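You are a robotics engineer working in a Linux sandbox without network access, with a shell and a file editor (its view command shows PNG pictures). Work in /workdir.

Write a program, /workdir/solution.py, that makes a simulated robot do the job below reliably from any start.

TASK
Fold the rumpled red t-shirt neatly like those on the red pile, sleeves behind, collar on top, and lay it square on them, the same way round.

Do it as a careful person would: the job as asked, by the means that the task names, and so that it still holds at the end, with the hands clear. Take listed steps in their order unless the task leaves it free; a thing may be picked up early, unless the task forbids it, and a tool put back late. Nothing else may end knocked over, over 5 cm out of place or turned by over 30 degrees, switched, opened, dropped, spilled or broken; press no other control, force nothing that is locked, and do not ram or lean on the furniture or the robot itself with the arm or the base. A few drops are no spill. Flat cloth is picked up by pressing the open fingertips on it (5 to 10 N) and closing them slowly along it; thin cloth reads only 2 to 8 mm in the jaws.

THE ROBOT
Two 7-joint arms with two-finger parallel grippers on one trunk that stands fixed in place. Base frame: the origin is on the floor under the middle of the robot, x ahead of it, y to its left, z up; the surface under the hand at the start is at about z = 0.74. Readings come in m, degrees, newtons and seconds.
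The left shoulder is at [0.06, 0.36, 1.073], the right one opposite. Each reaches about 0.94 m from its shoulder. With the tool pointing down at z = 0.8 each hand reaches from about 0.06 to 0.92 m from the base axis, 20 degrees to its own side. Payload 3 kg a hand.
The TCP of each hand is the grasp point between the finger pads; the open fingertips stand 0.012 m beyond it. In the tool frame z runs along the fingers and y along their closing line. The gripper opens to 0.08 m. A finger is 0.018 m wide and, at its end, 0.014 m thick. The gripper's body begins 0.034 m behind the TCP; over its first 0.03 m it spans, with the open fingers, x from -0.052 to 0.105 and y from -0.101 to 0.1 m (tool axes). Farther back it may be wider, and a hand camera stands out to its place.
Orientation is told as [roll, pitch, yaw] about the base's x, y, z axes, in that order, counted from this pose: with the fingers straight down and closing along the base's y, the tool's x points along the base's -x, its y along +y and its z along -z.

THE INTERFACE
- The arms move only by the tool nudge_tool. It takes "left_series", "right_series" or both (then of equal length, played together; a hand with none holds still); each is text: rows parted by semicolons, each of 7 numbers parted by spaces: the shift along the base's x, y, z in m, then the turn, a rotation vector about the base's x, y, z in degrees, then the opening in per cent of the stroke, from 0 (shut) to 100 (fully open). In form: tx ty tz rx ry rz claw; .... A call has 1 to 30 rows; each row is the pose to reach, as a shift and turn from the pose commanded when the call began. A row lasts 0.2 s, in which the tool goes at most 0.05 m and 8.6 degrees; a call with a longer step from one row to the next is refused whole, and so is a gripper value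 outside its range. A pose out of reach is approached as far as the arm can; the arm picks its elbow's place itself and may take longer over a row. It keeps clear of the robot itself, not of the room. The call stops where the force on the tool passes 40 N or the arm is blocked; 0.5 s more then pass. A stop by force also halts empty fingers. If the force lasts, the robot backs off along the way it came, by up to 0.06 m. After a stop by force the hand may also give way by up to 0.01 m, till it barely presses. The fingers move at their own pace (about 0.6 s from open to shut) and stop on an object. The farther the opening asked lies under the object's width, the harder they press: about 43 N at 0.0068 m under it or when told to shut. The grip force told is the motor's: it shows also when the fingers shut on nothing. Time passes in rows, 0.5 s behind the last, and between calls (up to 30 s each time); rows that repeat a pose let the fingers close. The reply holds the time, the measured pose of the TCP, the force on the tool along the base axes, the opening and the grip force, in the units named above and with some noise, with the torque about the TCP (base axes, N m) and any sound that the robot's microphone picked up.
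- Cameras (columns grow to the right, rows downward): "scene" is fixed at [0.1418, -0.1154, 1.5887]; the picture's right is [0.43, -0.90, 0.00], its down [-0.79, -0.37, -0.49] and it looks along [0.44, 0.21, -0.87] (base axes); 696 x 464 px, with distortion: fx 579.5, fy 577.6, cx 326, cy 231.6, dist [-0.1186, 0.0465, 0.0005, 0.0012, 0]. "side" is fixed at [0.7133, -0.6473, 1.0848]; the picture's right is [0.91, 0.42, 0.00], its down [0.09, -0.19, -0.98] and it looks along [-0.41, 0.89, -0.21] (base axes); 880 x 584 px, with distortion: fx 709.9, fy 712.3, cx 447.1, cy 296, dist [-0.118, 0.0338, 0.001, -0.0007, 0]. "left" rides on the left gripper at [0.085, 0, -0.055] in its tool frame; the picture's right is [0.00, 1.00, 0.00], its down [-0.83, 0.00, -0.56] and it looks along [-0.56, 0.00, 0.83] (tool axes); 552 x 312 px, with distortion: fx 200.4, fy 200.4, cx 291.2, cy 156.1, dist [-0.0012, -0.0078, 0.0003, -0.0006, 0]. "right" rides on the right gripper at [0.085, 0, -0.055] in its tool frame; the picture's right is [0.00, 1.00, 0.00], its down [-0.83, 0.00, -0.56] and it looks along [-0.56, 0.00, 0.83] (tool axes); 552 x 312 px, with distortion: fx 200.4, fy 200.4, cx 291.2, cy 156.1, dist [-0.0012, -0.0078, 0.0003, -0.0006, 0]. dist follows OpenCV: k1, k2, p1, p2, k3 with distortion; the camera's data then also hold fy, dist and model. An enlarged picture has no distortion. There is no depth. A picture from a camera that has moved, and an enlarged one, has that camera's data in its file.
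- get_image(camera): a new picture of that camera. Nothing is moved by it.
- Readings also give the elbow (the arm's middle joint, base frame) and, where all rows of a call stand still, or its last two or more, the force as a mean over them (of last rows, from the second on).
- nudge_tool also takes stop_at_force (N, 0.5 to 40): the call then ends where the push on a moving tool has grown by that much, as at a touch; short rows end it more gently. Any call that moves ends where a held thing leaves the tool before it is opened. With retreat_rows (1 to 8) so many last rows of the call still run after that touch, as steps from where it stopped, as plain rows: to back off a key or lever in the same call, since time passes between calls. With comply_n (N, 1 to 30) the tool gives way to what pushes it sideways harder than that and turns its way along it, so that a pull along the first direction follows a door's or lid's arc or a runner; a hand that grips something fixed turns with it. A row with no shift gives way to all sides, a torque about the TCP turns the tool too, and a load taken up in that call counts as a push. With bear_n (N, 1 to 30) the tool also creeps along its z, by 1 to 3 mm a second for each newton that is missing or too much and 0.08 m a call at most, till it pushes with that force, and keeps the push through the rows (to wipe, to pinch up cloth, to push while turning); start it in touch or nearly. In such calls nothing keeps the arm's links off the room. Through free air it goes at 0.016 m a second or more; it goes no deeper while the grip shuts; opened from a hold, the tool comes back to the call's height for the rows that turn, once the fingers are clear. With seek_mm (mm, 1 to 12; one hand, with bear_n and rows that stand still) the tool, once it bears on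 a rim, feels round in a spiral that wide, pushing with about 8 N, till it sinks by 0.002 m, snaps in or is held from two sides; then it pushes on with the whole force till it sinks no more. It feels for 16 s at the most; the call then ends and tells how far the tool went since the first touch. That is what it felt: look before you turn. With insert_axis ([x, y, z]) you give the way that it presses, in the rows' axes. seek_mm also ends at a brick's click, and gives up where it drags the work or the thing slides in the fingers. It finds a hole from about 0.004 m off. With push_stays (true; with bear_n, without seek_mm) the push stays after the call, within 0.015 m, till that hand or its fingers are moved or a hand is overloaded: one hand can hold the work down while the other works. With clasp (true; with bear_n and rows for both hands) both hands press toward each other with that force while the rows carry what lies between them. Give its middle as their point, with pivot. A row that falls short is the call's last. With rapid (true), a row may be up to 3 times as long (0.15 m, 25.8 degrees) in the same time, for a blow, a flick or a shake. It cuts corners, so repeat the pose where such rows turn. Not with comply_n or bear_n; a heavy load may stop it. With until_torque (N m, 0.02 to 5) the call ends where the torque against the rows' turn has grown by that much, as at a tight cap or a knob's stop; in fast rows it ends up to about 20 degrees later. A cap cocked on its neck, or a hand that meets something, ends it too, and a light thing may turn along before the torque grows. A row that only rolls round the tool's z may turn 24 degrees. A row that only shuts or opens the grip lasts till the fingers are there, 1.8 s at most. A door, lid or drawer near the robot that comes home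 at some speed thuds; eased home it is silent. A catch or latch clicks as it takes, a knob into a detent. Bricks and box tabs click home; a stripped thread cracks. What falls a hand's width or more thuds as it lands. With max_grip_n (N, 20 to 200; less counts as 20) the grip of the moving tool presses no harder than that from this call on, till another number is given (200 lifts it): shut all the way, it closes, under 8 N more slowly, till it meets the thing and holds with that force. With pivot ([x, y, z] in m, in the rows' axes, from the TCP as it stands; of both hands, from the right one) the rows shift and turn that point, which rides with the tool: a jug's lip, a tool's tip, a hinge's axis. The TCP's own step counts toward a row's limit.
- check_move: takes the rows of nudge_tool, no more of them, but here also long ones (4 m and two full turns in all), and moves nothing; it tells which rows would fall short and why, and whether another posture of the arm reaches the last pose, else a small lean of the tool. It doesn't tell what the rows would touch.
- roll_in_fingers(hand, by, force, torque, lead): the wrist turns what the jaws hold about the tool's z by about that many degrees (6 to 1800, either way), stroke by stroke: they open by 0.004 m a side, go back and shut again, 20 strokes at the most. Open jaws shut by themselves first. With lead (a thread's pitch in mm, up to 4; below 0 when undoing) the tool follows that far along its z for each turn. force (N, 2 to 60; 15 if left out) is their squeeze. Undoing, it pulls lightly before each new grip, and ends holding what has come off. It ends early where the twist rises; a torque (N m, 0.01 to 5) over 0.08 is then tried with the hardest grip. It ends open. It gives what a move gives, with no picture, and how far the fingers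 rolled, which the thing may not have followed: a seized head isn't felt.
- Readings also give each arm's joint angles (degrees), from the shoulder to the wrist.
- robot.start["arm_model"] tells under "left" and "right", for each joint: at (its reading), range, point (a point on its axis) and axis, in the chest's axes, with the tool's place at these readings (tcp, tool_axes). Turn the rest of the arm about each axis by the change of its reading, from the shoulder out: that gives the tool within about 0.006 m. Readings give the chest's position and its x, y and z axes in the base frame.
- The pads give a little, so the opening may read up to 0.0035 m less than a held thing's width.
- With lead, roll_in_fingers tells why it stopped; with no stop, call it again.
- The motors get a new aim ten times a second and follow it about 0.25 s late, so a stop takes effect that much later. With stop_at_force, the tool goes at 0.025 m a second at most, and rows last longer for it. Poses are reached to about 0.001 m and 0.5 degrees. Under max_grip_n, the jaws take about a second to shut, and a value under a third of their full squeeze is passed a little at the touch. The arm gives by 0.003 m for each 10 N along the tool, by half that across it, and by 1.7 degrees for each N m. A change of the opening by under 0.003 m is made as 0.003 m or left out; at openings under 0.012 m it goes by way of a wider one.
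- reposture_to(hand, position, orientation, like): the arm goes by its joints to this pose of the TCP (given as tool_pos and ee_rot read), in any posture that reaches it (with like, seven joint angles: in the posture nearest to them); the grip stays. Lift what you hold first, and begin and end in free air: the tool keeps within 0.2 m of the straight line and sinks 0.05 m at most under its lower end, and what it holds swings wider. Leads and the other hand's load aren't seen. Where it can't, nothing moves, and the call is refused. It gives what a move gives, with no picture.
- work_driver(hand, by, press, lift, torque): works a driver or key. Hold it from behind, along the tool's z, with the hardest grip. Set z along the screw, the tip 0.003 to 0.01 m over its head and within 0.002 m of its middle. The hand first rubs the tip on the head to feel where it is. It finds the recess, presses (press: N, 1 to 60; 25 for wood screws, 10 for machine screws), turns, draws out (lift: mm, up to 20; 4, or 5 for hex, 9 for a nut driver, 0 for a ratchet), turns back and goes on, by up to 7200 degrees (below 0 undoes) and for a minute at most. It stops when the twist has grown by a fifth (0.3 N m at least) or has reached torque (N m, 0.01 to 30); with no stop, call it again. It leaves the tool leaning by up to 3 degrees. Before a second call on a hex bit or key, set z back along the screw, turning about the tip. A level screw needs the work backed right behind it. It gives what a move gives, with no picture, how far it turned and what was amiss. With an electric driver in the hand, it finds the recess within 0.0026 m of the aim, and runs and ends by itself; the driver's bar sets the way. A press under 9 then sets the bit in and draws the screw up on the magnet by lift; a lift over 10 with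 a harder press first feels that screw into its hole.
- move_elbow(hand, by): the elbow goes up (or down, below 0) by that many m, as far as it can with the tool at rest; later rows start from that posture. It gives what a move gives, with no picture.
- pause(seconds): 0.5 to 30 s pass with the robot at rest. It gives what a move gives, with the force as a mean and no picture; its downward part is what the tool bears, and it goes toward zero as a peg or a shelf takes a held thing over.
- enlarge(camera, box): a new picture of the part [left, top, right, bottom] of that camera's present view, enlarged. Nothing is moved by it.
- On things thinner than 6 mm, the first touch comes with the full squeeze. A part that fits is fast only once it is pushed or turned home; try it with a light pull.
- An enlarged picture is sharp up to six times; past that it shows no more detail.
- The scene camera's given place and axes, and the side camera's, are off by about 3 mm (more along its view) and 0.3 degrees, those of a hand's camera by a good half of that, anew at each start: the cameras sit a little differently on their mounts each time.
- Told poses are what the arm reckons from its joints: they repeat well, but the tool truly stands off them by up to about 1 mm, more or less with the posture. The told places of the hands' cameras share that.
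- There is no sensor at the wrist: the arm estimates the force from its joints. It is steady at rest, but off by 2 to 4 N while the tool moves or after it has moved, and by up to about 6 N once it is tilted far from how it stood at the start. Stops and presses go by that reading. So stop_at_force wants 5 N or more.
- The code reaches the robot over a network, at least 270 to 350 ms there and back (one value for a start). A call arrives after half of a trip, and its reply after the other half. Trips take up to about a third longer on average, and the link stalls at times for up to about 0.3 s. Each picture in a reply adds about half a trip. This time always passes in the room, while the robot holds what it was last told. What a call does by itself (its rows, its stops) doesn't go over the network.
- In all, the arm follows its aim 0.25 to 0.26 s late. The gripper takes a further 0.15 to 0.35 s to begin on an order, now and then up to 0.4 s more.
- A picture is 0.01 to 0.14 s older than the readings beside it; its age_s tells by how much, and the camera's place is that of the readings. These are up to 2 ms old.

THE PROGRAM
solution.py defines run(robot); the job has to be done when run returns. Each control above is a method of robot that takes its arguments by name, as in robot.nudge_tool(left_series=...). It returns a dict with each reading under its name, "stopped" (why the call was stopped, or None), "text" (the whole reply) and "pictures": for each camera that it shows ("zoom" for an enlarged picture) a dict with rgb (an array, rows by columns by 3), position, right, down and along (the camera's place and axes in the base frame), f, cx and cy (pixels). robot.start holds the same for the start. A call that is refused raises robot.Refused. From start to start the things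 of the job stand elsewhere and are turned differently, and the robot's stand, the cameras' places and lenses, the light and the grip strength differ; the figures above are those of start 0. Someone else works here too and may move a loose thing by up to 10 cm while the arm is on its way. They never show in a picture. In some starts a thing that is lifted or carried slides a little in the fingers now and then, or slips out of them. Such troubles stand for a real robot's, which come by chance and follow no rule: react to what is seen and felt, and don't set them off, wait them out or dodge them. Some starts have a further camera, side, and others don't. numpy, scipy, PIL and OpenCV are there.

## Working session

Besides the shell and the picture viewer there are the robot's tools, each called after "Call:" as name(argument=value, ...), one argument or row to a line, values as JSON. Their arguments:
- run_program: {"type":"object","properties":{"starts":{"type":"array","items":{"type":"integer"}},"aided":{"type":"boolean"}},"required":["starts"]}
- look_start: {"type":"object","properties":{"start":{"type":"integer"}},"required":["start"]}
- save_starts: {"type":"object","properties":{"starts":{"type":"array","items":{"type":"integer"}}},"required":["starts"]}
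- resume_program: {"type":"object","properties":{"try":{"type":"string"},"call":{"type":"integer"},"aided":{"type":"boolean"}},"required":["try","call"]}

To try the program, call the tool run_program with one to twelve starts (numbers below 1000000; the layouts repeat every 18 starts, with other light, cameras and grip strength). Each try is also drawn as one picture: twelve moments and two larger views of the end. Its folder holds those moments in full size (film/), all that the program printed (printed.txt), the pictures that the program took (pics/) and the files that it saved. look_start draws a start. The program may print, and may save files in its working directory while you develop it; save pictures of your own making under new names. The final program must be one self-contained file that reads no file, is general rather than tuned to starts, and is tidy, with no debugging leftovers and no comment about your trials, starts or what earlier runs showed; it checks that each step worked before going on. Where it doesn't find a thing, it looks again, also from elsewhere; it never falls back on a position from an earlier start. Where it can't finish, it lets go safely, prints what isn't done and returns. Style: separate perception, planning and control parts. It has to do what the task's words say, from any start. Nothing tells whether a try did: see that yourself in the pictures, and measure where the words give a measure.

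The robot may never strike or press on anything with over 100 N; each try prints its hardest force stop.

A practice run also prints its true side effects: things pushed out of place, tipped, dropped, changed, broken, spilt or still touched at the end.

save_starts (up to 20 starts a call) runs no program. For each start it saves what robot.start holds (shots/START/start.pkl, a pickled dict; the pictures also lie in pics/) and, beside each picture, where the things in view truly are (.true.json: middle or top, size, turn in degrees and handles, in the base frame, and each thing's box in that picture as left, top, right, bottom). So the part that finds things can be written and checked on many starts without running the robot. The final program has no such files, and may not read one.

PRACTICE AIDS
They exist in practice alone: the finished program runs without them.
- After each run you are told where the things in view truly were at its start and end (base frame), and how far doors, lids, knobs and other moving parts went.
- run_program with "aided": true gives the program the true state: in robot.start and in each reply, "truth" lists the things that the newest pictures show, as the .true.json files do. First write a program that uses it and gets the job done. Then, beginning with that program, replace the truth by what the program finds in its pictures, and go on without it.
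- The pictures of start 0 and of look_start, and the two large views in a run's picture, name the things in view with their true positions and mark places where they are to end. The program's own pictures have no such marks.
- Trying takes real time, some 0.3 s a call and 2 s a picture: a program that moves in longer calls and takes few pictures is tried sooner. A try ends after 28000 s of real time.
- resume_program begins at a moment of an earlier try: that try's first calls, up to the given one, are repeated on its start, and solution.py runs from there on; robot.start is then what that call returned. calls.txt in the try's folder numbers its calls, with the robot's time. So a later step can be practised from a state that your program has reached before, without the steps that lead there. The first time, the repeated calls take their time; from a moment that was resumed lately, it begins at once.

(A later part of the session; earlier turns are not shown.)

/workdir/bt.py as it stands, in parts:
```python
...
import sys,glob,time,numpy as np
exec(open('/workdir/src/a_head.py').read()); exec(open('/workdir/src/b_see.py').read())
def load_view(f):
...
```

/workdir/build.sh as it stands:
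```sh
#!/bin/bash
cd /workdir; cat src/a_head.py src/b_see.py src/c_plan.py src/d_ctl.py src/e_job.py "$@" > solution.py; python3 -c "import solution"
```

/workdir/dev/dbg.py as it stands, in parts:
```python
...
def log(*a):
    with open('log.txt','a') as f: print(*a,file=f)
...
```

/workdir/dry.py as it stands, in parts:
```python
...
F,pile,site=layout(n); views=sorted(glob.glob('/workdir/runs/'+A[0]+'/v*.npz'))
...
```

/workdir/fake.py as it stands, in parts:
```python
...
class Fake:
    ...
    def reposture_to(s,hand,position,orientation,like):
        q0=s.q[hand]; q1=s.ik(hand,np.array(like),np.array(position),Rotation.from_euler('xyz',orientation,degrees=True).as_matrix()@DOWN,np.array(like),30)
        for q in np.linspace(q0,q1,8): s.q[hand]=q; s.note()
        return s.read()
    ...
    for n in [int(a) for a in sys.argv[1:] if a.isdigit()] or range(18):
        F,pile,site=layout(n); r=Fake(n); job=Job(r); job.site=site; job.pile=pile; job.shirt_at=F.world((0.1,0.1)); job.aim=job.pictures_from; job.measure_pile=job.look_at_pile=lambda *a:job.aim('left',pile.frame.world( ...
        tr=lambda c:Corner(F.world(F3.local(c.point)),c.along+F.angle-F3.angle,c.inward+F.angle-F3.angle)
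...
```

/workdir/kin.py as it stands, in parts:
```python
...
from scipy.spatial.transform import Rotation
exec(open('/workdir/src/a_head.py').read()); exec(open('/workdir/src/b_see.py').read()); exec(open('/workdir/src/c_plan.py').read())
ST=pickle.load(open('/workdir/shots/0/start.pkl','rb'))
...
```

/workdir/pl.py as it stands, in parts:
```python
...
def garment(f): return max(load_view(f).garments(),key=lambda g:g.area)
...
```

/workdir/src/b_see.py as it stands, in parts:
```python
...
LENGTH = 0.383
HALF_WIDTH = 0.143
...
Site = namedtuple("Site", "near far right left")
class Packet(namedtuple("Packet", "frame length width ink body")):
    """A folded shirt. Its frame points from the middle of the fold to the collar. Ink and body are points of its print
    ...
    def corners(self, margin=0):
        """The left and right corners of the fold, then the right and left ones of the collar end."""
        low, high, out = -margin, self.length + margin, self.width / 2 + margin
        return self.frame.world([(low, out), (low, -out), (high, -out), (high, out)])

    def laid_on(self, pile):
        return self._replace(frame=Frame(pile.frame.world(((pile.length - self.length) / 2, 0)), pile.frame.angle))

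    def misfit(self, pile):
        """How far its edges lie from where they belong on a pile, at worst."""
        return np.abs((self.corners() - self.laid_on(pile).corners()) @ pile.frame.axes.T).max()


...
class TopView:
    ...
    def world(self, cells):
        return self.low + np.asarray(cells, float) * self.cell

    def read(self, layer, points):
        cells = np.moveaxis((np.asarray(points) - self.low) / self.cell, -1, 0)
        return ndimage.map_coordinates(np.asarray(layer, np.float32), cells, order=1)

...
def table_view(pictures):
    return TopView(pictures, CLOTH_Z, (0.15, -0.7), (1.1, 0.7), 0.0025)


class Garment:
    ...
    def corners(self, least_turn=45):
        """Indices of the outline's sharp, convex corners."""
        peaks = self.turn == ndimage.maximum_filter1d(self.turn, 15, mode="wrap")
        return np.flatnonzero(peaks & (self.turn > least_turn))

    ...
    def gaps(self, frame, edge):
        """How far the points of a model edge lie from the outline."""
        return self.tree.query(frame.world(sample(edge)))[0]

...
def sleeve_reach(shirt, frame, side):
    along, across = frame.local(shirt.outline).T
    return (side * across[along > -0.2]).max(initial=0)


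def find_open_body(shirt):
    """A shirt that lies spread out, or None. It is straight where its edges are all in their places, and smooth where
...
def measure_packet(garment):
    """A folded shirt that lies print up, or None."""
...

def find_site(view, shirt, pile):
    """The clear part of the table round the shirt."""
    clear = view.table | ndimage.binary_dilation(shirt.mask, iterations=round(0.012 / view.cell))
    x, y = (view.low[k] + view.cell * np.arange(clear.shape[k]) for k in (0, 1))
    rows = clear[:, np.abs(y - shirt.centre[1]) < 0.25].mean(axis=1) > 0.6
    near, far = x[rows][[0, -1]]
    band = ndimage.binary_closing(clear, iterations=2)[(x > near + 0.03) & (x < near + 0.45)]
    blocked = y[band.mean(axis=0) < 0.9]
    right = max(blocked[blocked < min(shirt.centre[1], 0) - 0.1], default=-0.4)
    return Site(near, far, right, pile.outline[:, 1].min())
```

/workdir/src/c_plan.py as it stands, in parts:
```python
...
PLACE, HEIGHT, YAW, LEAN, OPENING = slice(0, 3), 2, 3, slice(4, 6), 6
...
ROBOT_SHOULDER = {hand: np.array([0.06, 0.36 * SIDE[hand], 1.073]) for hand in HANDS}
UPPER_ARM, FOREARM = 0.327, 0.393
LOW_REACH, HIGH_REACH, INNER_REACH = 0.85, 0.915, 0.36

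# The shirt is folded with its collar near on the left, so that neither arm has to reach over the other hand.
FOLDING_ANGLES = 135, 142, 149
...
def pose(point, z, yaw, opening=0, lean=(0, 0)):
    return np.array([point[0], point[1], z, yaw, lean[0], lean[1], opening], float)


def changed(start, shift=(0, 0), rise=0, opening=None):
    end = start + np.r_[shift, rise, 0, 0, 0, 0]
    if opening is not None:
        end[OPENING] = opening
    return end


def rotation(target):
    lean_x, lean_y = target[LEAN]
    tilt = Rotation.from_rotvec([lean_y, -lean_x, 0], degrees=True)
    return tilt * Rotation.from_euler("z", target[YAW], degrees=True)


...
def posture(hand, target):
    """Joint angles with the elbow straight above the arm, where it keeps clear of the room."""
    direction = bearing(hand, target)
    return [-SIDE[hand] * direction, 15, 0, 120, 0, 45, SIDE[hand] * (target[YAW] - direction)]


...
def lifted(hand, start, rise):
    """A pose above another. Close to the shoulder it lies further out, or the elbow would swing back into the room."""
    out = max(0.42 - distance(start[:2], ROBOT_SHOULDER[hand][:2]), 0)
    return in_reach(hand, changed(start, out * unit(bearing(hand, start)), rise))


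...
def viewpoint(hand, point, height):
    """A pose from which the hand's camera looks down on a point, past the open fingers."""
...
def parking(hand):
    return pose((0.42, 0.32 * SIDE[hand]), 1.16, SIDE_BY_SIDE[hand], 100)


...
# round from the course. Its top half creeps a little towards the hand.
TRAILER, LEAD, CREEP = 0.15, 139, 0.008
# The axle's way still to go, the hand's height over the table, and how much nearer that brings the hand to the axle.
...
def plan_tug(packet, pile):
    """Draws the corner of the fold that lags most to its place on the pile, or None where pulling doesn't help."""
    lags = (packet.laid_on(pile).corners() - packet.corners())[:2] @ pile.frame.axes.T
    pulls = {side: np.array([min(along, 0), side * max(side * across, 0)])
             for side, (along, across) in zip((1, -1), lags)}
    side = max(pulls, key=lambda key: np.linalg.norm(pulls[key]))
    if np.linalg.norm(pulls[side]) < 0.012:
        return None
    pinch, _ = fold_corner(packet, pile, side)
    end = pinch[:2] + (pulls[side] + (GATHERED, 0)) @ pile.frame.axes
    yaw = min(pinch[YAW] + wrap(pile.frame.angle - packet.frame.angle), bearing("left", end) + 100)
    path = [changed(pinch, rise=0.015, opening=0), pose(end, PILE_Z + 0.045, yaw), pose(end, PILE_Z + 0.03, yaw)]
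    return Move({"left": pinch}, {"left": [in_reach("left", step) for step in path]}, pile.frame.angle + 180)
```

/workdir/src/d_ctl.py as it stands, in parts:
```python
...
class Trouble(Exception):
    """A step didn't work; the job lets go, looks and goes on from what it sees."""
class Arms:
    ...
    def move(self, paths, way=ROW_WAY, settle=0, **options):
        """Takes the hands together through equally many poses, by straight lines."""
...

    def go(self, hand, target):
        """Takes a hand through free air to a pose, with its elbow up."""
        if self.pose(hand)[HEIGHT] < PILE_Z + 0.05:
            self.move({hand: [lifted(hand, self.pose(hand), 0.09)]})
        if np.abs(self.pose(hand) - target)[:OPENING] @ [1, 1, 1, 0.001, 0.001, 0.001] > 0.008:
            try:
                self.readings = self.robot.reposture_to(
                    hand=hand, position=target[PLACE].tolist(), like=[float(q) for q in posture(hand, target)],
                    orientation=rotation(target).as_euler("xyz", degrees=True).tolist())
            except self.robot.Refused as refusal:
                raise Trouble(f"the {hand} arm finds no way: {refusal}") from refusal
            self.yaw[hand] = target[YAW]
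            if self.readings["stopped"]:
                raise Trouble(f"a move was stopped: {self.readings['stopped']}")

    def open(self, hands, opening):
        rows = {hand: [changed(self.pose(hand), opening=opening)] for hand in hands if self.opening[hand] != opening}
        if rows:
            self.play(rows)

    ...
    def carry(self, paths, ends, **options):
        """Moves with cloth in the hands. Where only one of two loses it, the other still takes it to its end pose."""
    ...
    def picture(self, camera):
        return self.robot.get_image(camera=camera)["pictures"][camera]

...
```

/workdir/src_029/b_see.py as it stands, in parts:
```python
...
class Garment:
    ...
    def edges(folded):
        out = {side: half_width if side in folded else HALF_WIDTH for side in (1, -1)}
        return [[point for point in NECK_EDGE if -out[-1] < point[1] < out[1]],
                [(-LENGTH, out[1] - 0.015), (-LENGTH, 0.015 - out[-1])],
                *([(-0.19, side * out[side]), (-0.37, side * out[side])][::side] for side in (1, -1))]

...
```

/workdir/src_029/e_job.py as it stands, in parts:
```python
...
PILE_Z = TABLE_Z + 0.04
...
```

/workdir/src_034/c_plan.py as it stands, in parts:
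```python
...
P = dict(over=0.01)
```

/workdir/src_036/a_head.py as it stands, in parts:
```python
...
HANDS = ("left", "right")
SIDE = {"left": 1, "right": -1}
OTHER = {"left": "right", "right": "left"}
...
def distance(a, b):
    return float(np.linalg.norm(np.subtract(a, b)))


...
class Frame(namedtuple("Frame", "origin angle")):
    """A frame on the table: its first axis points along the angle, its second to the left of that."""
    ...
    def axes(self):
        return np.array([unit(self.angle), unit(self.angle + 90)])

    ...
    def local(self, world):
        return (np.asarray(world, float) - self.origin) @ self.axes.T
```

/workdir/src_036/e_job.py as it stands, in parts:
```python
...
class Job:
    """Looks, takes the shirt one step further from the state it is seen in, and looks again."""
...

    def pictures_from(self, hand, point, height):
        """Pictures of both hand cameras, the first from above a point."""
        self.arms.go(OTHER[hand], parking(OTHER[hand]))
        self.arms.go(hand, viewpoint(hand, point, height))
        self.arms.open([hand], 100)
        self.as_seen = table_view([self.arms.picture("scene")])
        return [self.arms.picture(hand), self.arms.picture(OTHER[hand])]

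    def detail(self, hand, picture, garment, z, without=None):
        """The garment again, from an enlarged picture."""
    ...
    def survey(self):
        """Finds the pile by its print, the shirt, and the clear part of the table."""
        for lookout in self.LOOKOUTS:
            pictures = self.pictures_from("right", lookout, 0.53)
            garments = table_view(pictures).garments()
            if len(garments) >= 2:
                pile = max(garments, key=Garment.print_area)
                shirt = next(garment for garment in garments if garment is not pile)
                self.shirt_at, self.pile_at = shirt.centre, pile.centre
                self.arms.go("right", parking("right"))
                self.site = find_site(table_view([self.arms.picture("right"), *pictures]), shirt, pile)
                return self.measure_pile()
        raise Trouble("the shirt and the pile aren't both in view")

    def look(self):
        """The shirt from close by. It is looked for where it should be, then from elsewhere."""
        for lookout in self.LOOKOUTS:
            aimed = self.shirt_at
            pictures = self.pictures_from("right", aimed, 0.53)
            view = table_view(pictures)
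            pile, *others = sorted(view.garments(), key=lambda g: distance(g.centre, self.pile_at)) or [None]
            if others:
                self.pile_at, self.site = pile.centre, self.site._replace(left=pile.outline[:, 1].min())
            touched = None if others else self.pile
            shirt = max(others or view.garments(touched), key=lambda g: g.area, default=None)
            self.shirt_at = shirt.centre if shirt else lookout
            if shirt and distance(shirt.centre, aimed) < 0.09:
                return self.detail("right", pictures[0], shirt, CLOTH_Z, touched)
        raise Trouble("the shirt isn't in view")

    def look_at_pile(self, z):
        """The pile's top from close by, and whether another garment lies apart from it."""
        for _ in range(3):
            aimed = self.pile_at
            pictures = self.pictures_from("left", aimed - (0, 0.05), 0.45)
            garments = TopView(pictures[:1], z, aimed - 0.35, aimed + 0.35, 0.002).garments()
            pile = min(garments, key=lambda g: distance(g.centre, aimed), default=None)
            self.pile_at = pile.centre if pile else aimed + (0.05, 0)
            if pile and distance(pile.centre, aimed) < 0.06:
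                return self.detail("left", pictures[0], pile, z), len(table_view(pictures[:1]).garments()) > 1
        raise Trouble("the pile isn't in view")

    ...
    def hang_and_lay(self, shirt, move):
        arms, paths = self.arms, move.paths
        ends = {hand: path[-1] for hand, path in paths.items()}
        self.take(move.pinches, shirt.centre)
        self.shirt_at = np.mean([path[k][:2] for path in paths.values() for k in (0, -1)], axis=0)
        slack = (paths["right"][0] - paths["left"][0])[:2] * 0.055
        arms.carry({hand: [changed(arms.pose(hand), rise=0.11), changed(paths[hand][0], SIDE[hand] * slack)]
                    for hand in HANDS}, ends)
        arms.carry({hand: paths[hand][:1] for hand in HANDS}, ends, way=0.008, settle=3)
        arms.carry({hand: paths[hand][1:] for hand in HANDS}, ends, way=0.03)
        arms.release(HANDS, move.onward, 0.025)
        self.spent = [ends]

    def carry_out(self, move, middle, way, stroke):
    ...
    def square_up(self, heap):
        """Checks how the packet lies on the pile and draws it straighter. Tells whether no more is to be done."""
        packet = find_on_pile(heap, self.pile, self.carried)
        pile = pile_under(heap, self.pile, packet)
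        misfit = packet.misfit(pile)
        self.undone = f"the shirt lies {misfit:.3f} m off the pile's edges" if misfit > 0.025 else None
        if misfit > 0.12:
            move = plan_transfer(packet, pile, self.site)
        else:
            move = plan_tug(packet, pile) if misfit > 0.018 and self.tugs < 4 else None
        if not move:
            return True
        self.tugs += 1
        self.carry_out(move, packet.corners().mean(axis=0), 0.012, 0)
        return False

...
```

View /workdir/view/a.png

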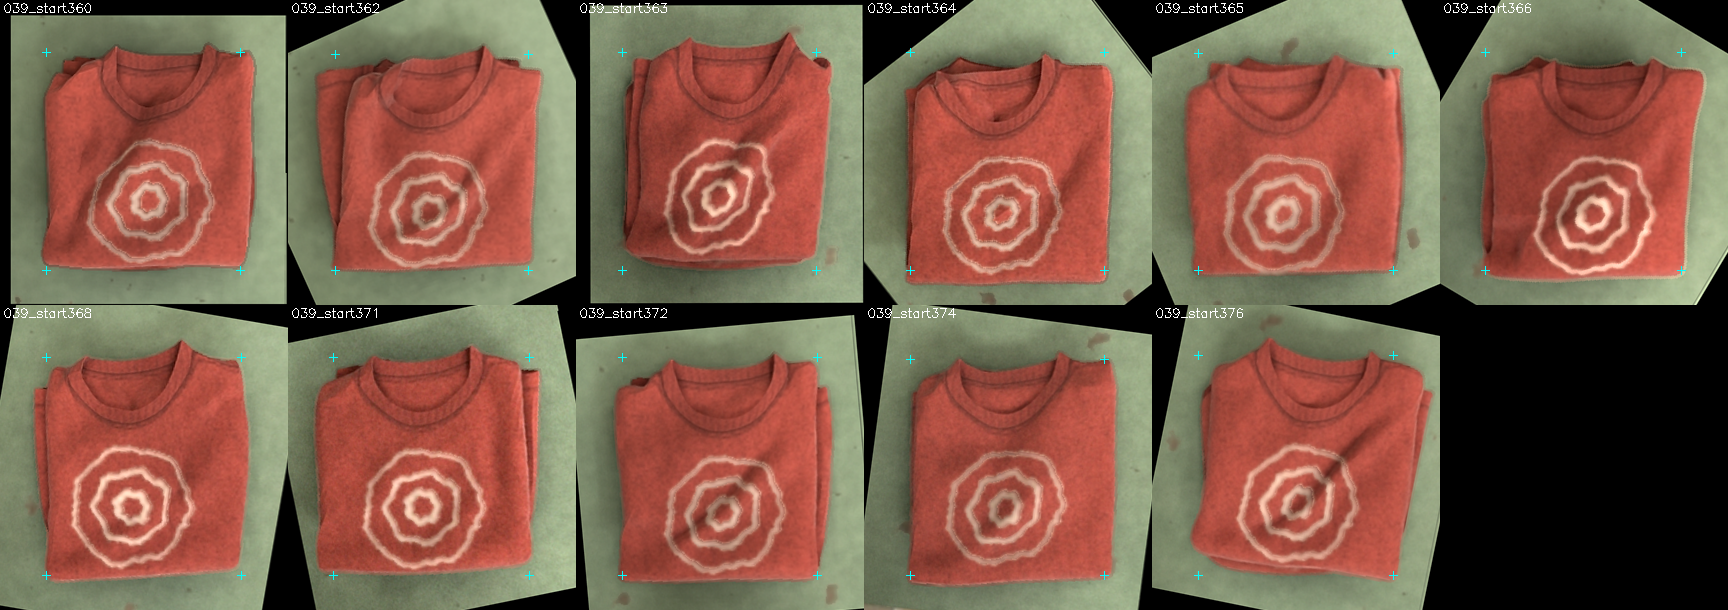

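```bash
cd /workdir && grep -n -A26 INJECT runs/039_start361/log.txt | cut -c1-170 | tail -22; for r in 364 366; do echo == $r; grep -n -i "refus" runs/039_start$r/calls.txt | head -3; done; grep -n -B8 -A3 "blocked" runs/039_start366/log.txt | cut -c1-190 | head -24; python3 vv.py 6 0.5 '039_start362:10-15' '039_start376:4-9'
```

```text
207-[_iplay/open] t=219.1 real=787 
208-    l 0.790 0.307 0.787 | 29 -0 0 | F -2 0 -1 | gap 36.0 | el 0.36 0.32 1.19 | q 11 55 -9 78 9 49 29
209-[_iplay/let_go] t=220.5 real=789 
210-    l 0.789 0.306 0.877 | 30 -0 0 | F -1 1 -2 | gap 36.0 | el 0.34 0.32 1.24 | q 11 46 -10 80 8 55 30
211-[_iplay/open] t=222.7 real=790 
212-    r 0.420 -0.320 1.160 | 90 -0 0 | F 0 -1 -0 | gap 35.8 | el -0.06 -0.38 1.38 | q 7 -36 -1 140 -0 76 -84
213-[go] t=226.2 real=794 
214-    l 0.580 0.325 1.115 | -90 0 15 | F -1 1 -2 | gap 36.0 | el 0.11 0.35 1.40 | q -2 -5 11 118 -15 70 -76
215-[_iplay/open] t=228.4 real=795 
216-    l 0.580 0.325 1.115 | -90 0 15 | F -1 1 -2 | gap 80.0 | el 0.11 0.35 1.40 | q -2 -5 11 118 -15 70 -76
217-> detail 9 G((0.580 0.382) a0.027 p29.4)
218-[go] t=232.8 real=804 
219-    l 0.420 0.320 1.160 | -90 -0 0 | F -3 2 0 | gap 80.0 | el -0.06 0.38 1.38 | q 7 -36 -0 140 -0 76 -83
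220-[go] t=235.6 real=807 
221-    r 0.602 -0.064 1.195 | 90 -0 -15 | F 0 2 -1 | gap 35.8 | el 0.19 -0.25 1.35 | q 48 17 -18 78 -8 93 -60
222-[_iplay/open] t=237.6 real=809 
223-    r 0.602 -0.064 1.195 | 90 -0 -15 | F 0 1 -1 | gap 79.8 | el 0.19 -0.25 1.35 | q 48 17 -18 78 -8 93 -60
224-[_iplay/open] t=241.6 real=816 
225-    l 0.420 0.320 1.160 | -90 -0 0 | F -1 1 1 | gap 35.5 | el -0.06 0.38 1.38 | q 7 -36 -0 140 -0 76 -83
226-[_iplay/open] t=243.2 real=818 
227-    r 0.602 -0.064 1.195 | 90 -0 -15 | F 0 2 -1 | gap 35.5 | el 0.19 -0.25 1.35 | q 48 17 -18 78 -8 93 -60
228-[go] t=246.0 real=820 
== 364
== 366
264-    r 0.737 0.150 0.848 | 226 17 18 | F 0 1 -0 | gap 34.1 | el 0.34 -0.21 1.14 | q 23 65 22 61 -22 33 -181
265-> swapped 0.00000
266-[_iplay/pinch] t=269.4 real=1048 
267-    l 0.527 0.177 0.758 | -19 14 -5 | F 0 -0 0 | gap 33.5 | el 0.27 0.25 1.30 | q 28 31 2 137 52 -5 -41
268-    r 0.737 0.149 0.758 | 226 17 18 | F -2 1 1 | gap 34.1 | el 0.34 -0.20 1.07 | q 25 77 20 52 -24 30 -182
269-[_iplay/pinch] t=271.4 real=1060 
270-    l 0.528 0.175 0.756 | -19 14 -5 | F -1 -2 7 | gap 3.2 | el 0.27 0.25 1.30 | q 27 32 3 137 52 -5 -42
271-    r 0.740 0.150 0.758 | 226 18 18 | F -3 -1 6 | gap 2.4 | el 0.34 -0.20 1.06 | q 25 78 20 51 -24 30 -182
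272:[_iplay] t=277.8 real=1109 stopped in row 23 (left hand): the arm was blocked; the commanded pose is now the measured one
273-    l 0.455 0.223 1.099 | -93 3 -1 | F 1 -1 2 | gap 3.1 | el 0.05 0.48 1.38 | q 61 -32 -37 140 -22 65 -56
274-    r 0.425 0.031 1.143 | 99 4 4 | F -0 -1 -1 | gap 2.3 | el 0.08 -0.32 1.40 | q 28 -8 18 118 2 64 -54
275-    !! ['the left forearm leant on something, up to 66 N', 'hardest press of base, trunk or arm so far: 61 N', 'stops so far: 1']
(518, 1210, 3)
```

View /workdir/view/a.png

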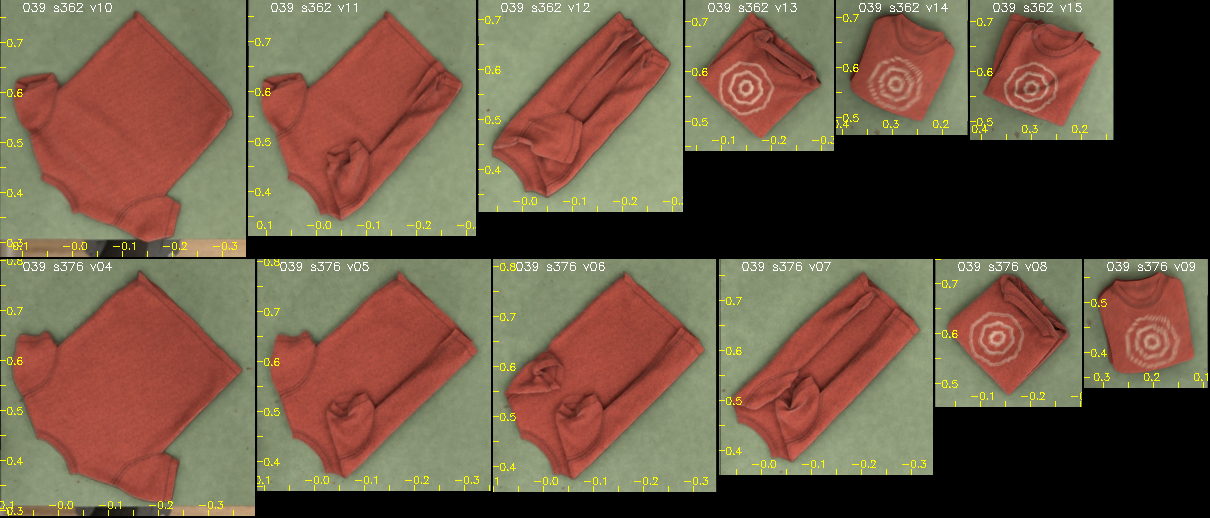

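```bash
cd /workdir && cat > el.py <<'E'
# el.py runs: calls after which the left elbow stood far out
import sys,glob,re
for pat in sys.argv[2:]:
  for d in sorted(glob.glob('runs/'+pat)):
    prev=None; plan=''
    for l in open(d+'/log.txt'):
        if l.startswith('> plan'): plan=l.split()[1]
        if l.startswith('['): tag=l.split()[0]
        if l.startswith('    l '):
            a=l.split('|'); y=float(a[4].split()[2])
            if y>float(sys.argv[1]): print(d[5:],plan[5:],tag,a[0].strip(),'|',a[1],a[4],a[5].strip(),' <- ',prev[0].strip(),prev[1],prev[5].strip())
            prev=a
        if 'leant' in l: print(d,l.strip()[:120])
E
python3 el.py 0.405 '034_*' '035_*' '036_*' '039_*' | cut -c1-220; grep -c . runs/039_start361/calls.txt; grep -h "!!" runs/03[4-69]_*/log.txt | sed 's/[0-9.]\+/#/g' | cut -c1-150 | sort | uniq -c | sort -rn | head
```

```text
035_start327 side_hang [_iplay] l 0.431 0.247 1.157 |  -110 0 -0   el -0.02 0.41 1.38  q 24 -32 -6 137 -3 74 -90  <-  l 0.613 -0.107 0.756  -27 13 -7  q 42 52 -2 93 -5 20 19
035_start327 side_hang [_iplay] l 0.434 0.258 1.162 |  -110 0 -0   el -0.02 0.41 1.39  q 24 -32 -7 136 -3 75 -91  <-  l 0.431 0.247 1.157  -110 0 -0  q 24 -32 -6 137 -3 74 -90
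039_start364 side_hang [_iplay] l 0.442 0.222 1.156 |  -110 0 0   el 0.01 0.44 1.39  q 41 -29 -18 134 -9 74 -82  <-  l 0.531 0.131 0.755  -11 0 -0  q 35 32 -8 130 13 18 6
039_start364 side_hang [_iplay] l 0.448 0.235 1.160 |  -110 0 -0   el 0.01 0.44 1.39  q 41 -29 -19 133 -10 75 -83  <-  l 0.442 0.222 1.156  -110 0 0  q 41 -29 -18 134 -9 74 -82
039_start366 side_hang [_iplay] l 0.443 0.247 1.157 |  -110 0 -0   el -0.00 0.43 1.39  q 33 -30 -14 135 -7 75 -87  <-  l 0.583 0.143 0.754  3 0 -0  q 30 36 -6 121 10 23 19
039_start366 side_hang [_iplay] l 0.448 0.260 1.161 |  -110 0 0   el -0.00 0.43 1.39  q 33 -30 -15 134 -8 75 -89  <-  l 0.443 0.247 1.157  -110 0 -0  q 33 -30 -14 135 -7 75 -87
039_start366 side_hang [_iplay] l 0.455 0.223 1.099 |  -93 3 -1   el 0.05 0.48 1.38  q 61 -32 -37 140 -22 65 -56  <-  l 0.528 0.175 0.756  -19 14 -5  q 27 32 3 137 52 -5 -42
runs/039_start366 !! ['the left forearm leant on something, up to 66 N', 'hardest press of base, trunk or arm so far: 61 N', 'stops so far
039_start366 side_hang [_iplay/open] l 0.455 0.223 1.100 |  -93 3 -1   el 0.02 0.42 1.39  q 38 -27 -17 141 -9 62 -67  <-  l 0.455 0.223 1.099  -93 3 -1  q 61 -32 -37 140 -22 65 -56
039_start366 side_hang [_iplay] l 0.443 0.247 1.156 |  -110 -0 0   el 0.00 0.44 1.39  q 38 -31 -18 135 -9 75 -85  <-  l 0.551 -0.067 0.756  12 15 3  q 51 44 -10 107 -16 21 71
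039_start366 side_hang [_iplay] l 0.448 0.260 1.161 |  -110 0 0   el 0.00 0.44 1.39  q 37 -31 -18 134 -10 75 -87  <-  l 0.443 0.247 1.156  -110 -0 0  q 38 -31 -18 135 -9 75 -85
039_start366 side_hang [_iplay] l 0.444 0.246 1.157 |  -110 -0 -0   el -0.00 0.43 1.39  q 34 -30 -15 134 -8 75 -87  <-  l 0.512 -0.146 0.756  -8 15 -2  q 55 47 -6 102 -16 21 57
039_start366 side_hang [_iplay] l 0.448 0.260 1.160 |  -110 0 0   el -0.00 0.43 1.39  q 34 -30 -16 134 -8 75 -88  <-  l 0.444 0.246 1.157  -110 -0 -0  q 34 -30 -15 134 -8 75 -87
250
    162     !! ['hardest press of base, trunk or arm so far: # N', 'stops so far: #']
      5     !! ['right hand out of reach, approached as far as the arm can: row # (row #: the arm is stretched; short by # m and # degrees)']
      1     !! ['the left forearm leant on something, up to # N', 'hardest press of base, trunk or arm so far: # N', 'stops so far: #']
```

```bash
cd /workdir && python3 vv.py 8 0.36 '039_start366:3-18' '039_start364:3-18'
```

```text
(717, 1357, 3)
```

View /workdir/view/a.png

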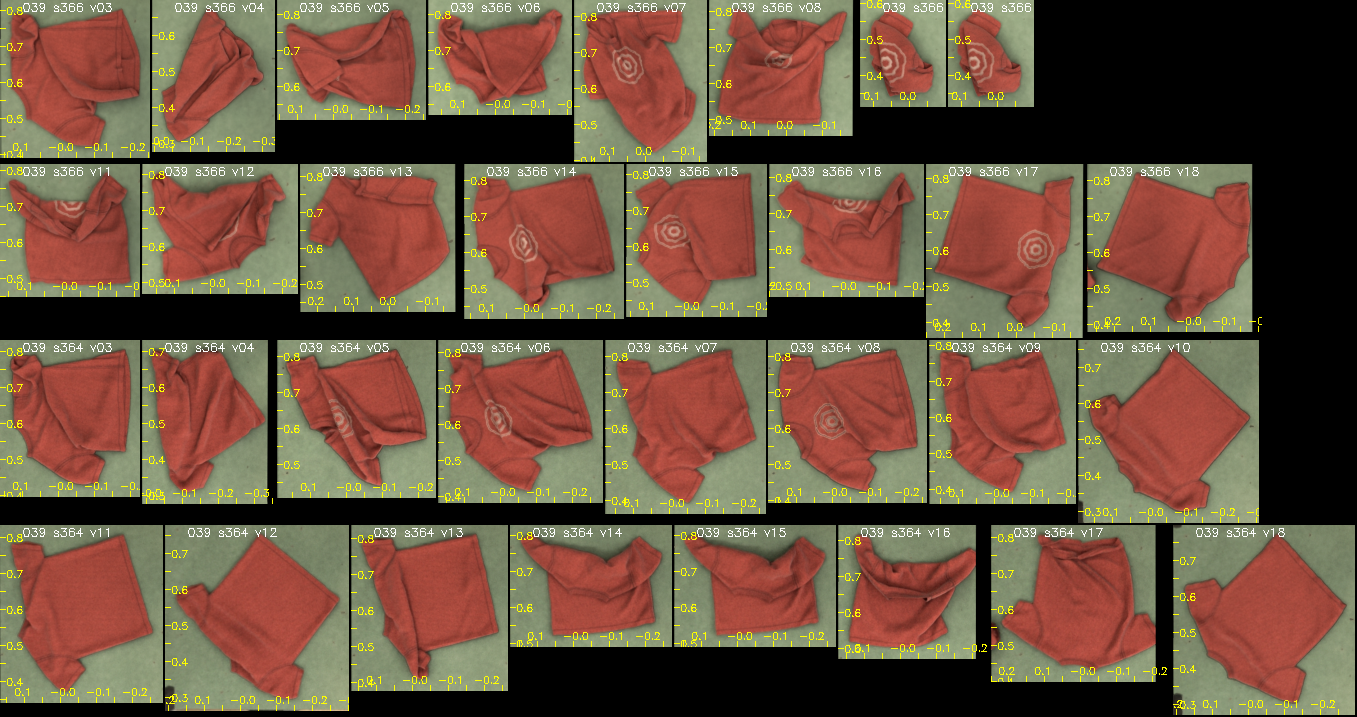

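```bash
cd /workdir && cat > bt2.py <<'E'
exec(open('/workdir/pl.py').read().split("tiles=[]")[0])
tiles=[]
for pat in sys.argv[1:]:
  for d in sorted(glob.glob('runs/'+pat)):
    L=[l for l in open(d+'/log.txt').read().split('\n') if l.startswith(('> detail','> find_open','> plan_'))]
    for i,l in enumerate(L):
        if l.startswith('> find_open_body B') and l.rstrip().endswith('True False]'):
            n=int(L[i-1].split()[2]); g=garment(d+'/v%02d.npz'%n); b=find_open_body(g)
            if not b: continue
            sl=[sleeve_reach(g,b.frame,s) for s in (1,-1)]; co=[g.gaps(b.frame,[(-LENGTH+0.07,s*HALF_WIDTH),(-LENGTH,s*HALF_WIDTH)]).max() for s in (1,-1)]
            nxt=L[i+1].split()[1][5:]
            if nxt=='side_fold': print(d[5:],n,'sleeve %.3f %.3f corner %.3f %.3f'%(*sl,*co),nxt)
            else: print('      ',d[5:],n,'sleeve %.3f %.3f corner %.3f %.3f'%(*sl,*co),nxt)
E
python3 bt2.py '034_*' '035_*' '036_*' '039_*'
```

```text
       034_start306 4 sleeve 0.191 0.212 corner 0.007 0.004 shoulder_hang
034_start313 4 sleeve 0.203 0.227 corner 0.006 0.015 side_fold
       034_start314 4 sleeve 0.224 0.224 corner 0.016 0.002 shoulder_hang
       034_start315 4 sleeve 0.219 0.200 corner 0.004 0.008 shoulder_hang
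       034_start318 4 sleeve 0.219 0.221 corner 0.014 0.023 shoulder_hang
       034_start318 5 sleeve 0.225 0.201 corner 0.005 0.009 shoulder_hang
       034_start321 4 sleeve 0.227 0.224 corner 0.021 0.005 shoulder_hang
       034_start322 4 sleeve 0.225 0.223 corner 0.004 0.015 shoulder_hang
       034_start323 4 sleeve 0.225 0.207 corner 0.003 0.015 shoulder_hang
       035_start324 4 sleeve 0.208 0.206 corner 0.002 0.027 shoulder_hang
       035_start328 4 sleeve 0.222 0.191 corner 0.013 0.012 shoulder_hang
035_start328 9 sleeve 0.184 0.198 corner 0.007 0.002 side_fold
       035_start329 6 sleeve 0.192 0.226 corner 0.002 0.003 shoulder_hang
035_start329 7 sleeve 0.200 0.227 corner 0.003 0.002 side_fold
       035_start330 4 sleeve 0.225 0.209 corner 0.021 0.007 shoulder_hang
035_start333 9 sleeve 0.223 0.177 corner 0.005 0.002 side_fold
035_start333 15 sleeve 0.234 0.178 corner 0.004 0.004 side_fold
       035_start335 9 sleeve 0.215 0.189 corner 0.003 0.006 shoulder_hang
       035_start336 12 sleeve 0.216 0.229 corner 0.023 0.016 shoulder_hang
036_start342 4 sleeve 0.184 0.222 corner 0.003 0.023 side_fold
       036_start344 4 sleeve 0.214 0.201 corner 0.004 0.014 shoulder_hang
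       036_start345 4 sleeve 0.212 0.208 corner 0.020 0.035 shoulder_hang
       036_start346 4 sleeve 0.223 0.224 corner 0.002 0.017 shoulder_hang
       036_start348 4 sleeve 0.221 0.221 corner 0.002 0.015 shoulder_hang
036_start349 4 sleeve 0.220 0.211 corner 0.008 0.018 side_fold
       036_start351 4 sleeve 0.227 0.210 corner 0.002 0.015 shoulder_hang
036_start351 6 sleeve 0.232 0.193 corner 0.002 0.002 side_fold
       036_start357 4 sleeve 0.210 0.217 corner 0.003 0.015 shoulder_hang
       039_start360 6 sleeve 0.227 0.205 corner 0.004 0.007 shoulder_hang
       039_start362 5 sleeve 0.225 0.204 corner 0.010 0.022 shoulder_hang
       039_start362 6 sleeve 0.216 0.196 corner 0.013 0.002 side_hang
039_start362 10 sleeve 0.215 0.221 corner 0.020 0.003 side_fold
039_start364 18 sleeve 0.216 0.228 corner 0.020 0.003 side_fold
       039_start366 18 sleeve 0.223 0.204 corner 0.007 0.002 shoulder_hang
       039_start372 4 sleeve 0.196 0.223 corner 0.006 0.004 shoulder_hang
       039_start372 10 sleeve 0.217 0.213 corner 0.015 0.007 side_hang
       039_start374 7 sleeve 0.185 0.219 corner 0.005 0.009 shoulder_hang
039_start374 8 sleeve 0.193 0.219 corner 0.004 0.006 side_fold
```

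```bash
cd /workdir && cp -r src src_039 && cat > sub.py <<'E'
def sub(f,a,b):
    s=open(f).read(); assert s.count(a)==1,(f,a,s.count(a)); open(f,'w').write(s.replace(a,b))
E
python3 - <<'E'
from sub import sub
sub('src/c_plan.py','TRAILER, LEAD, CREEP = 0.15, 139, 0.008','TRAILER, LEAD, CREEP = 0.15, 140, 0.007')
sub('src/b_see.py','''        return self._replace(frame=Frame(pile.frame.world(((pile.length - self.length) / 2, 0)), pile.frame.angle))
''','''        """The packet in its place on a pile. A short one lies flush at the fold, as its collar may still unroll."""
        spare = min(pile.length - self.length, 0)
        return self._replace(frame=Frame(pile.frame.world((spare / 2, 0)), pile.frame.angle))
''')
sub('src/b_see.py','''def find_site(''','''def overhang(heap, pile):
    """How far cloth reaches beyond a pile's edges."""
    half = np.array([pile.length, pile.width]) / 2
    return (np.abs(pile.frame.local(heap.outline) - (half[0], 0)) - half).max()


def find_site(''')
sub('src/c_plan.py','''    """Draws the corner of the fold that lags most to its place on the pile, or None where pulling doesn't help."""
    lags = (packet.laid_on(pile).corners() - packet.corners())[:2] @ pile.frame.axes.T
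    pulls = {side: np.array([min(along, 0), side * max(side * across, 0)])
             for side, (along, across) in zip((1, -1), lags)}
''','''    """Draws the corner of the fold that lags most to its place on the pile, and a little further where the other
    corner is ahead of its own. Gives None where pulling doesn't help."""
    lags = (packet.laid_on(pile).corners() - packet.corners())[:2] @ pile.frame.axes.T
    pulls = {side: np.array([min(along - max(ahead, 0) / 2, 0), side * max(side * across, 0)])
             for side, (along, across), ahead in zip((1, -1), lags, lags[::-1, 0])}
''')
sub('src/c_plan.py','''LOW_REACH, HIGH_REACH, INNER_REACH = 0.85, 0.915, 0.36
''','''LOW_REACH, HIGH_REACH, INNER_REACH = 0.85, 0.915, 0.36
ELBOW_ROOM = 0.40       # the left elbow stays within this y, clear of what stands beside the robot
''')
sub('src/d_ctl.py','''    def go(self, hand, target):
        """Takes a hand through free air to a pose, with its elbow up."""
        if self.pose(hand)[HEIGHT] < PILE_Z + 0.05:
            self.move({hand: [lifted(hand, self.pose(hand), 0.09)]})
        if np.abs(self.pose(hand) - target)[:OPENING] @ [1, 1, 1, 0.001, 0.001, 0.001] > 0.008:
            try:
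                self.readings = self.robot.reposture_to(
                    hand=hand, position=target[PLACE].tolist(), like=[float(q) for q in posture(hand, target)],
                    orientation=rotation(target).as_euler("xyz", degrees=True).tolist())
            except self.robot.Refused as refusal:
                raise Trouble(f"the {hand} arm finds no way: {refusal}") from refusal
            self.yaw[hand] = target[YAW]
            if self.readings["stopped"]:
                raise Trouble(f"a move was stopped: {self.readings['stopped']}")
''','''    def reposture(self, hand, target):
        """Takes an arm by its joints to a pose, with its elbow up."""
        try:
            self.readings = self.robot.reposture_to(
                hand=hand, position=target[PLACE].tolist(), like=[float(q) for q in posture(hand, target)],
                orientation=rotation(target).as_euler("xyz", degrees=True).tolist())
        except self.robot.Refused as refusal:
            raise Trouble(f"the {hand} arm finds no way: {refusal}") from refusal
        self.yaw[hand] = target[YAW]
        if self.readings["stopped"]:
            raise Trouble(f"a move was stopped: {self.readings['stopped']}")

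    def go(self, hand, target):
        """Takes a hand through free air to a pose."""
        if self.pose(hand)[HEIGHT] < PILE_Z + 0.05:
            self.move({hand: [lifted(hand, self.pose(hand), 0.09)]})
        if np.abs(self.pose(hand) - target)[:OPENING] @ [1, 1, 1, 0.001, 0.001, 0.001] > 0.008:
            self.reposture(hand, target)

    def keep_elbow_in(self):
        """Brings the left elbow back above its arm where it has drifted outward."""
        if self.readings["left_elbow"][1] > ELBOW_ROOM:
            self.reposture("left", self.pose("left"))
''')
sub('src/e_job.py','''        slack = (paths["right"][0] - paths["left"][0])[:2] * 0.055
        arms.carry({hand: [changed(arms.pose(hand), rise=0.11), changed(paths[hand][0], SIDE[hand] * slack)]
                    for hand in HANDS}, ends)
''','''        slack = (paths["right"][0] - paths["left"][0])[:2] * 0.055
        rise = {hand: np.linspace(changed(arms.pose(hand), rise=0.11), changed(paths[hand][0], SIDE[hand] * slack), 7)
                for hand in HANDS}
        close_by = distance(paths["left"][0][:2], ROBOT_SHOULDER["left"][:2]) < 0.45
        for stage in ([0, 3], [4], [5], [6]) if close_by else ([0, 6],):
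            arms.carry({hand: rise[hand][stage] for hand in HANDS}, ends)
            arms.keep_elbow_in()
''')
sub('src/e_job.py','''    def pictures_from(self, hand, point, height):
        """Pictures of both hand cameras, the first from above a point."""
        self.arms.go(OTHER[hand], parking(OTHER[hand]))
        self.arms.go(hand, viewpoint(hand, point, height))
        self.arms.open([hand], 100)
        self.as_seen = table_view([self.arms.picture("scene")])
        return [self.arms.picture(hand), self.arms.picture(OTHER[hand])]
''','''    def pictures_from(self, point, height):
        """Takes a hand above a point, the nearer one if it can. Gives it, and the pictures of its camera and the
        other hand's."""
        for hand in HANDS if point[1] > 0.13 else HANDS[::-1]:
            with suppress(Trouble):
                self.arms.go(OTHER[hand], parking(OTHER[hand]))
                self.arms.go(hand, viewpoint(hand, point, height))
                self.arms.open([hand], 100)
                self.as_seen = table_view([self.arms.picture("scene")])
                return hand, [self.arms.picture(hand), self.arms.picture(OTHER[hand])]
            if self.arms.readings["stopped"]:
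                break
        raise Trouble("neither hand gets to a place to look from")
''')
sub('src/e_job.py','''            pictures = self.pictures_from("right", lookout, 0.53)
''','''            _, pictures = self.pictures_from(lookout, 0.53)
''')
sub('src/e_job.py','''            pictures = self.pictures_from("right", aimed, 0.53)
''','''            hand, pictures = self.pictures_from(aimed, 0.53)
''')
sub('src/e_job.py','self.detail("right", pictures[0], shirt','self.detail(hand, pictures[0], shirt')
sub('src/e_job.py','''            pictures = self.pictures_from("left", aimed - (0, 0.05), 0.45)
''','''            hand, pictures = self.pictures_from(aimed - (0, 0.05), 0.45)
''')
sub('src/e_job.py','self.detail("left", pictures[0], pile','self.detail(hand, pictures[0], pile')
sub('src/e_job.py','misfit = packet.misfit(pile)\n','misfit = max(packet.misfit(pile), overhang(heap, pile) - 0.003)\n')
E
cat dry.py; grep -n "aim" fake.py | cut -c1-60
```

```text
# dry.py run_dir [-old] : runs solution.py against the kinematic fake, with looks taken from saved views
import sys,os
A=sys.argv[1:]; sys.argv=['x']
exec(open('/workdir/fake.py').read().split("VERB=")[0]); VERB=False
import solution as S
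n=int(A[0].split('start')[1])%18; r=Fake(n); PICS=pickle.load(open(f'shots/{n}/start.pkl','rb'))['pictures']; r.start['pictures']=PICS
_rd=r.read
def rd():
    x=_rd()
    for h in HANDS: x[h+'_wrist_force']=[0,0,0]
    return x
r.read=rd
F,pile,site=layout(n); views=sorted(glob.glob('/workdir/runs/'+A[0]+'/v*.npz'))
def G(f):
    z=np.load(f); v=S.TopView.__new__(S.TopView); v.low=z['low']; v.cell=0.001; v.rgb=z['rgb'].astype(np.float32); v.red=z['red']; v.table=z['table']; return max(v.garments(),key=lambda g:g.area)
if '-old' in A: views[:2]=views[1::-1]
it=iter(views)
S.Arms.picture=lambda s,c:PICS[c]
def survey(s):
    s.site=S.Site(*site); s.pile_at=pile.frame.world((0.1,0)); s.shirt_at=F.origin; s.measure_pile()
def look(s): s.pictures_from('right',s.shirt_at,0.53); return G(next(it))
def lp(s,z): s.pictures_from('left',s.pile_at-(0,0.05),0.45); return G(next(it)),False
S.Job.survey=survey; S.Job.look=look; S.Job.look_at_pile=lp
os.makedirs('/tmp/dry',exist_ok=True); os.chdir('/tmp/dry'); open('log.txt','w')
S.run(r); os.system("grep -E '^> plan|EXC|Error|File' log.txt | cut -c1-110"); VERB=True; r.report('all')
75:        F,pile,site=layout(n); r=Fake(n); job=Job(r); job
77:        job.aim('right',job.shirt_at,0.53); job.look_at_p
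79:        job.hang_and_lay(G1,m); r.report('pass1'); assert
81:        m=plan_shoulder_hang(find_top(g),site); B=LAST[0]
83:        job.hang_and_lay(G1,plan_shoulder_hang(top_of(g,B
87:            job.hang_and_lay(G1,m); r.report('reset%d'%k)
90:            m=plan_side_fold(g,Body(B,() if side==1 else 
92:        m=plan_half_fold(g,B,site); job.carry_out(m,G1.ce
```

```bash
cd /workdir && sed -i "s/pictures_from('right',/pictures_from(/; s/pictures_from('left',/pictures_from(/" dry.py && sed -i "s/job.aim=job.pictures_from;/job.aim=lambda h,*a,job=job:job.pictures_from(*a);/" fake.py && ./build.sh dev/dbg.py && for r in 036_start349 039_start376 039_start366; do timeout 200 python3 dry.py $r | tail -4 | cut -c1-150; done; python3 fake.py 2>&1 | grep -E '!|Error' | grep -v "low 0.01[12]"; grep -n "stopped\|blocked" runs/039_start366/calls.txt | head; grep -n -B14 "blocked" runs/039_start366/log.txt | grep -E "^[0-9]+.(\[|> det)" ; grep -n "detail 8" -B4 runs/039_start366/log.txt | cut -c1-80; awk '$2>245 && $2<262' runs/039_start366/calls.txt; awk '$2>218 && $2<224' runs/039_start361/calls.txt; tail -2 runs/039_start376/calls.txt
```

```text
> plan_transfer M[{l:(0.662 0.004 0.767 53.787 8.668 -6.347 42.000)} {l:l[(0.662 0.004 0.767 53.787 8.668 -6.3
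> plan_tug M[{l:(0.751 0.309 0.807 -63.454 9.610 4.801 42.000)} {l:l[(0.751 0.309 0.822 -63.454 9.610 4.801 0.
The shirt lies folded on the pile.
  !all     gap 0.160 HH ey 0.39 ty 0.54 err 0.000 lim 23 l7 low 0.011
  File "/workdir/solution.py", line 1189, in advance
  File "/workdir/dry.py", line 22, in lp
EXC StopIteration()
   all     gap 0.158 HH ey 0.38 ty 0.43 err 0.000 lim 6 l4 low 0.019
> plan_transfer M[{l:(0.605 0.019 0.767 46.075 7.738 -7.453 42.000)} {l:l[(0.605 0.019 0.767 46.075 7.738 -7.4
> plan_tug None
The shirt lies folded on the pile.
  !all     gap 0.136 HH ey 0.43 ty 0.48 err 0.000 lim 11 l7 low 0.019
  !tug-1   gap 0.596 WH ey 0.36 ty 0.47 err 0.000 lim 4 l4 low 0.077
  !side1   gap 0.176 WF ey 0.38 ty 0.43 err 0.000 lim 34 l4 low 0.024
  !reset1  gap 0.179 WF ey 0.38 ty 0.43 err 0.000 lim 28 l2 low 0.024
  !tug1    gap 0.426 WH ey 0.35 ty 0.33 err 0.000 lim -36 l7 low 0.082
258-[go] t=262.9 real=1037 
260-[go] t=265.6 real=1039 
262-[_iplay/open] t=267.2 real=1041 
266-[_iplay/pinch] t=269.4 real=1048 
269-[_iplay/pinch] t=271.4 real=1060 
272:[_iplay] t=277.8 real=1109 stopped in row 23 (left hand): the arm was blocked; the commanded pose is now the measured one
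247-[go] t=253.6 real=1020 
248-    r 0.573 0.066 1.196 | 90 0 -15 | F -0 1 -1 | gap 35.6 | el 0.22 -0.18 1.
249-[_iplay/open] t=255.4 real=1022 
250-    r 0.573 0.066 1.195 | 90 -0 -15 | F -1 2 -1 | gap 79.4 | el 0.22 -0.18 1
251:> detail 8 G((0.638 0.027) a0.080 p5.6)
127 245.1 s nudge_tool
128 247.7 s nudge_tool
129 251.5 s reposture_to
130 253.6 s reposture_to
131 255.4 s nudge_tool
132 255.7 s get_image
133 256.2 s get_image
134 256.7 s get_image
135 257.5 s enlarge
113 219.1 s nudge_tool
114 220.5 s nudge_tool
115 222.7 s nudge_tool
137 270.5 s enlarge
138 273.0 s reposture_to
```

```bash
cd /workdir && cat > mkres.py <<'E'
# mkres.py run:time ... -> dev/res.py: gives a resumed job what it knew at that moment
exec(open('/workdir/pl.py').read().split("tiles=[]")[0])
import pickle,base64,zlib
T={}
for a in sys.argv[1:]:
    r,t=a.split(':'); d='runs/'+r; L=open(d+'/log.txt').read().split('\n'); k=[i for i,l in enumerate(L) if l.startswith('> plan_transfer')]
    n=[int(l.split()[2]) for l in L[:k[0]] if l.startswith('> detail')][-1]; fs=sorted(glob.glob(d+'/v*.npz'))
    A,B=measure_packet(garment(fs[n-2])),measure_packet(garment(fs[n-1]))
    site=[float(x) for x in re.findall(r'-?\d+\.\d+',[l for l in L if l.startswith('> find_site')][0])]
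    pk=lambda P:(P.frame.origin.tolist(),float(P.frame.angle),float(P.length),float(P.width),P.ink.round(4).tolist(),P.body.round(4).tolist())
    T[float(t)]=(pk(A),pk(B),site)
open('dev/res.py','w').write('''
import pickle as _pk,base64 as _b,zlib as _z
_T=_pk.loads(_z.decompress(_b.b64decode(%r)))
def run(robot):
    job=Job(robot); t=robot.start['time_s']; k=min(_T,key=lambda k:abs(k-t))
    if abs(k-t)<1.5:
        mk=lambda p:Packet(Frame(np.array(p[0]),p[1]),p[2],p[3],np.array(p[4]),np.array(p[5]))
        job.carried,job.pile,job.site=mk(_T[k][0]),mk(_T[k][1]),Site(*_T[k][2]); job.pile_at=job.pile.corners().mean(0); job.shirt_at=job.carried.corners().mean(0); job.ROUNDS=7
    else: job.ROUNDS=3
    job.run()
'''%base64.b64encode(zlib.compress(pickle.dumps(T))))
E
python3 mkres.py 039_start361:222.7 039_start376:273.0 && ./build.sh dev/dbg.py dev/res.py
```

```text
(no output)
```

Call:
resume_program(
  try="039_start366",
  call=131,
)

```text
start 366: the program ran to its end; ended at 399 s after 73 calls; force stops 0; side effects: none; picture: runs/040_start366/film.png
truly, at the start (base frame, m): red t-shirt middle [0.509, -0.001, 0.756], its own corners (two of the hem, then the upper outer ends) [[0.451, -0.068, 0.742], [0.639, -0.089, 0.752], [0.593, 0.006, 0.749], [0.503, 0.111, 0.741]], the middle of its top edge [0.602, -0.022, 0.747], 37% lying open; folded red t-shirt middle [0.554, 0.352, 0.77], turned -59.0 degrees; folded red t-shirt middle [0.554, 0.358, 0.75], turned -61.0 degrees; red clamp bar middle [0.472, -0.447, 0.758], turned 0.0 degrees; bar rest middle [0.472, -0.475, 0.746], turned -90.0 degrees; cork strip middle [0.472, -0.503, 0.755], turned 0.0 degrees
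truly, at the end (base frame, m): red t-shirt middle [0.518, -0.026, 0.743], its own corners (two of the hem, then the upper outer ends) [[0.764, -0.066, 0.746], [0.556, -0.266, 0.751], [0.297, -0.108, 0.744], [0.609, 0.166, 0.741]], the middle of its top edge [0.396, 0.099, 0.742], 99% lying open; folded red t-shirt middle [0.554, 0.352, 0.77], turned -59.0 degrees; red clamp bar middle [0.472, -0.447, 0.758], turned 0.0 degrees; folded red t-shirt middle [0.554, 0.358, 0.75], turned -61.0 degrees; bar rest middle [0.472, -0.475, 0.746], turned -90.0 degrees; cork strip middle [0.472, -0.503, 0.755], turned 0.0 degrees
Not done: the shirt doesn't lie flat and isn't folded.
```

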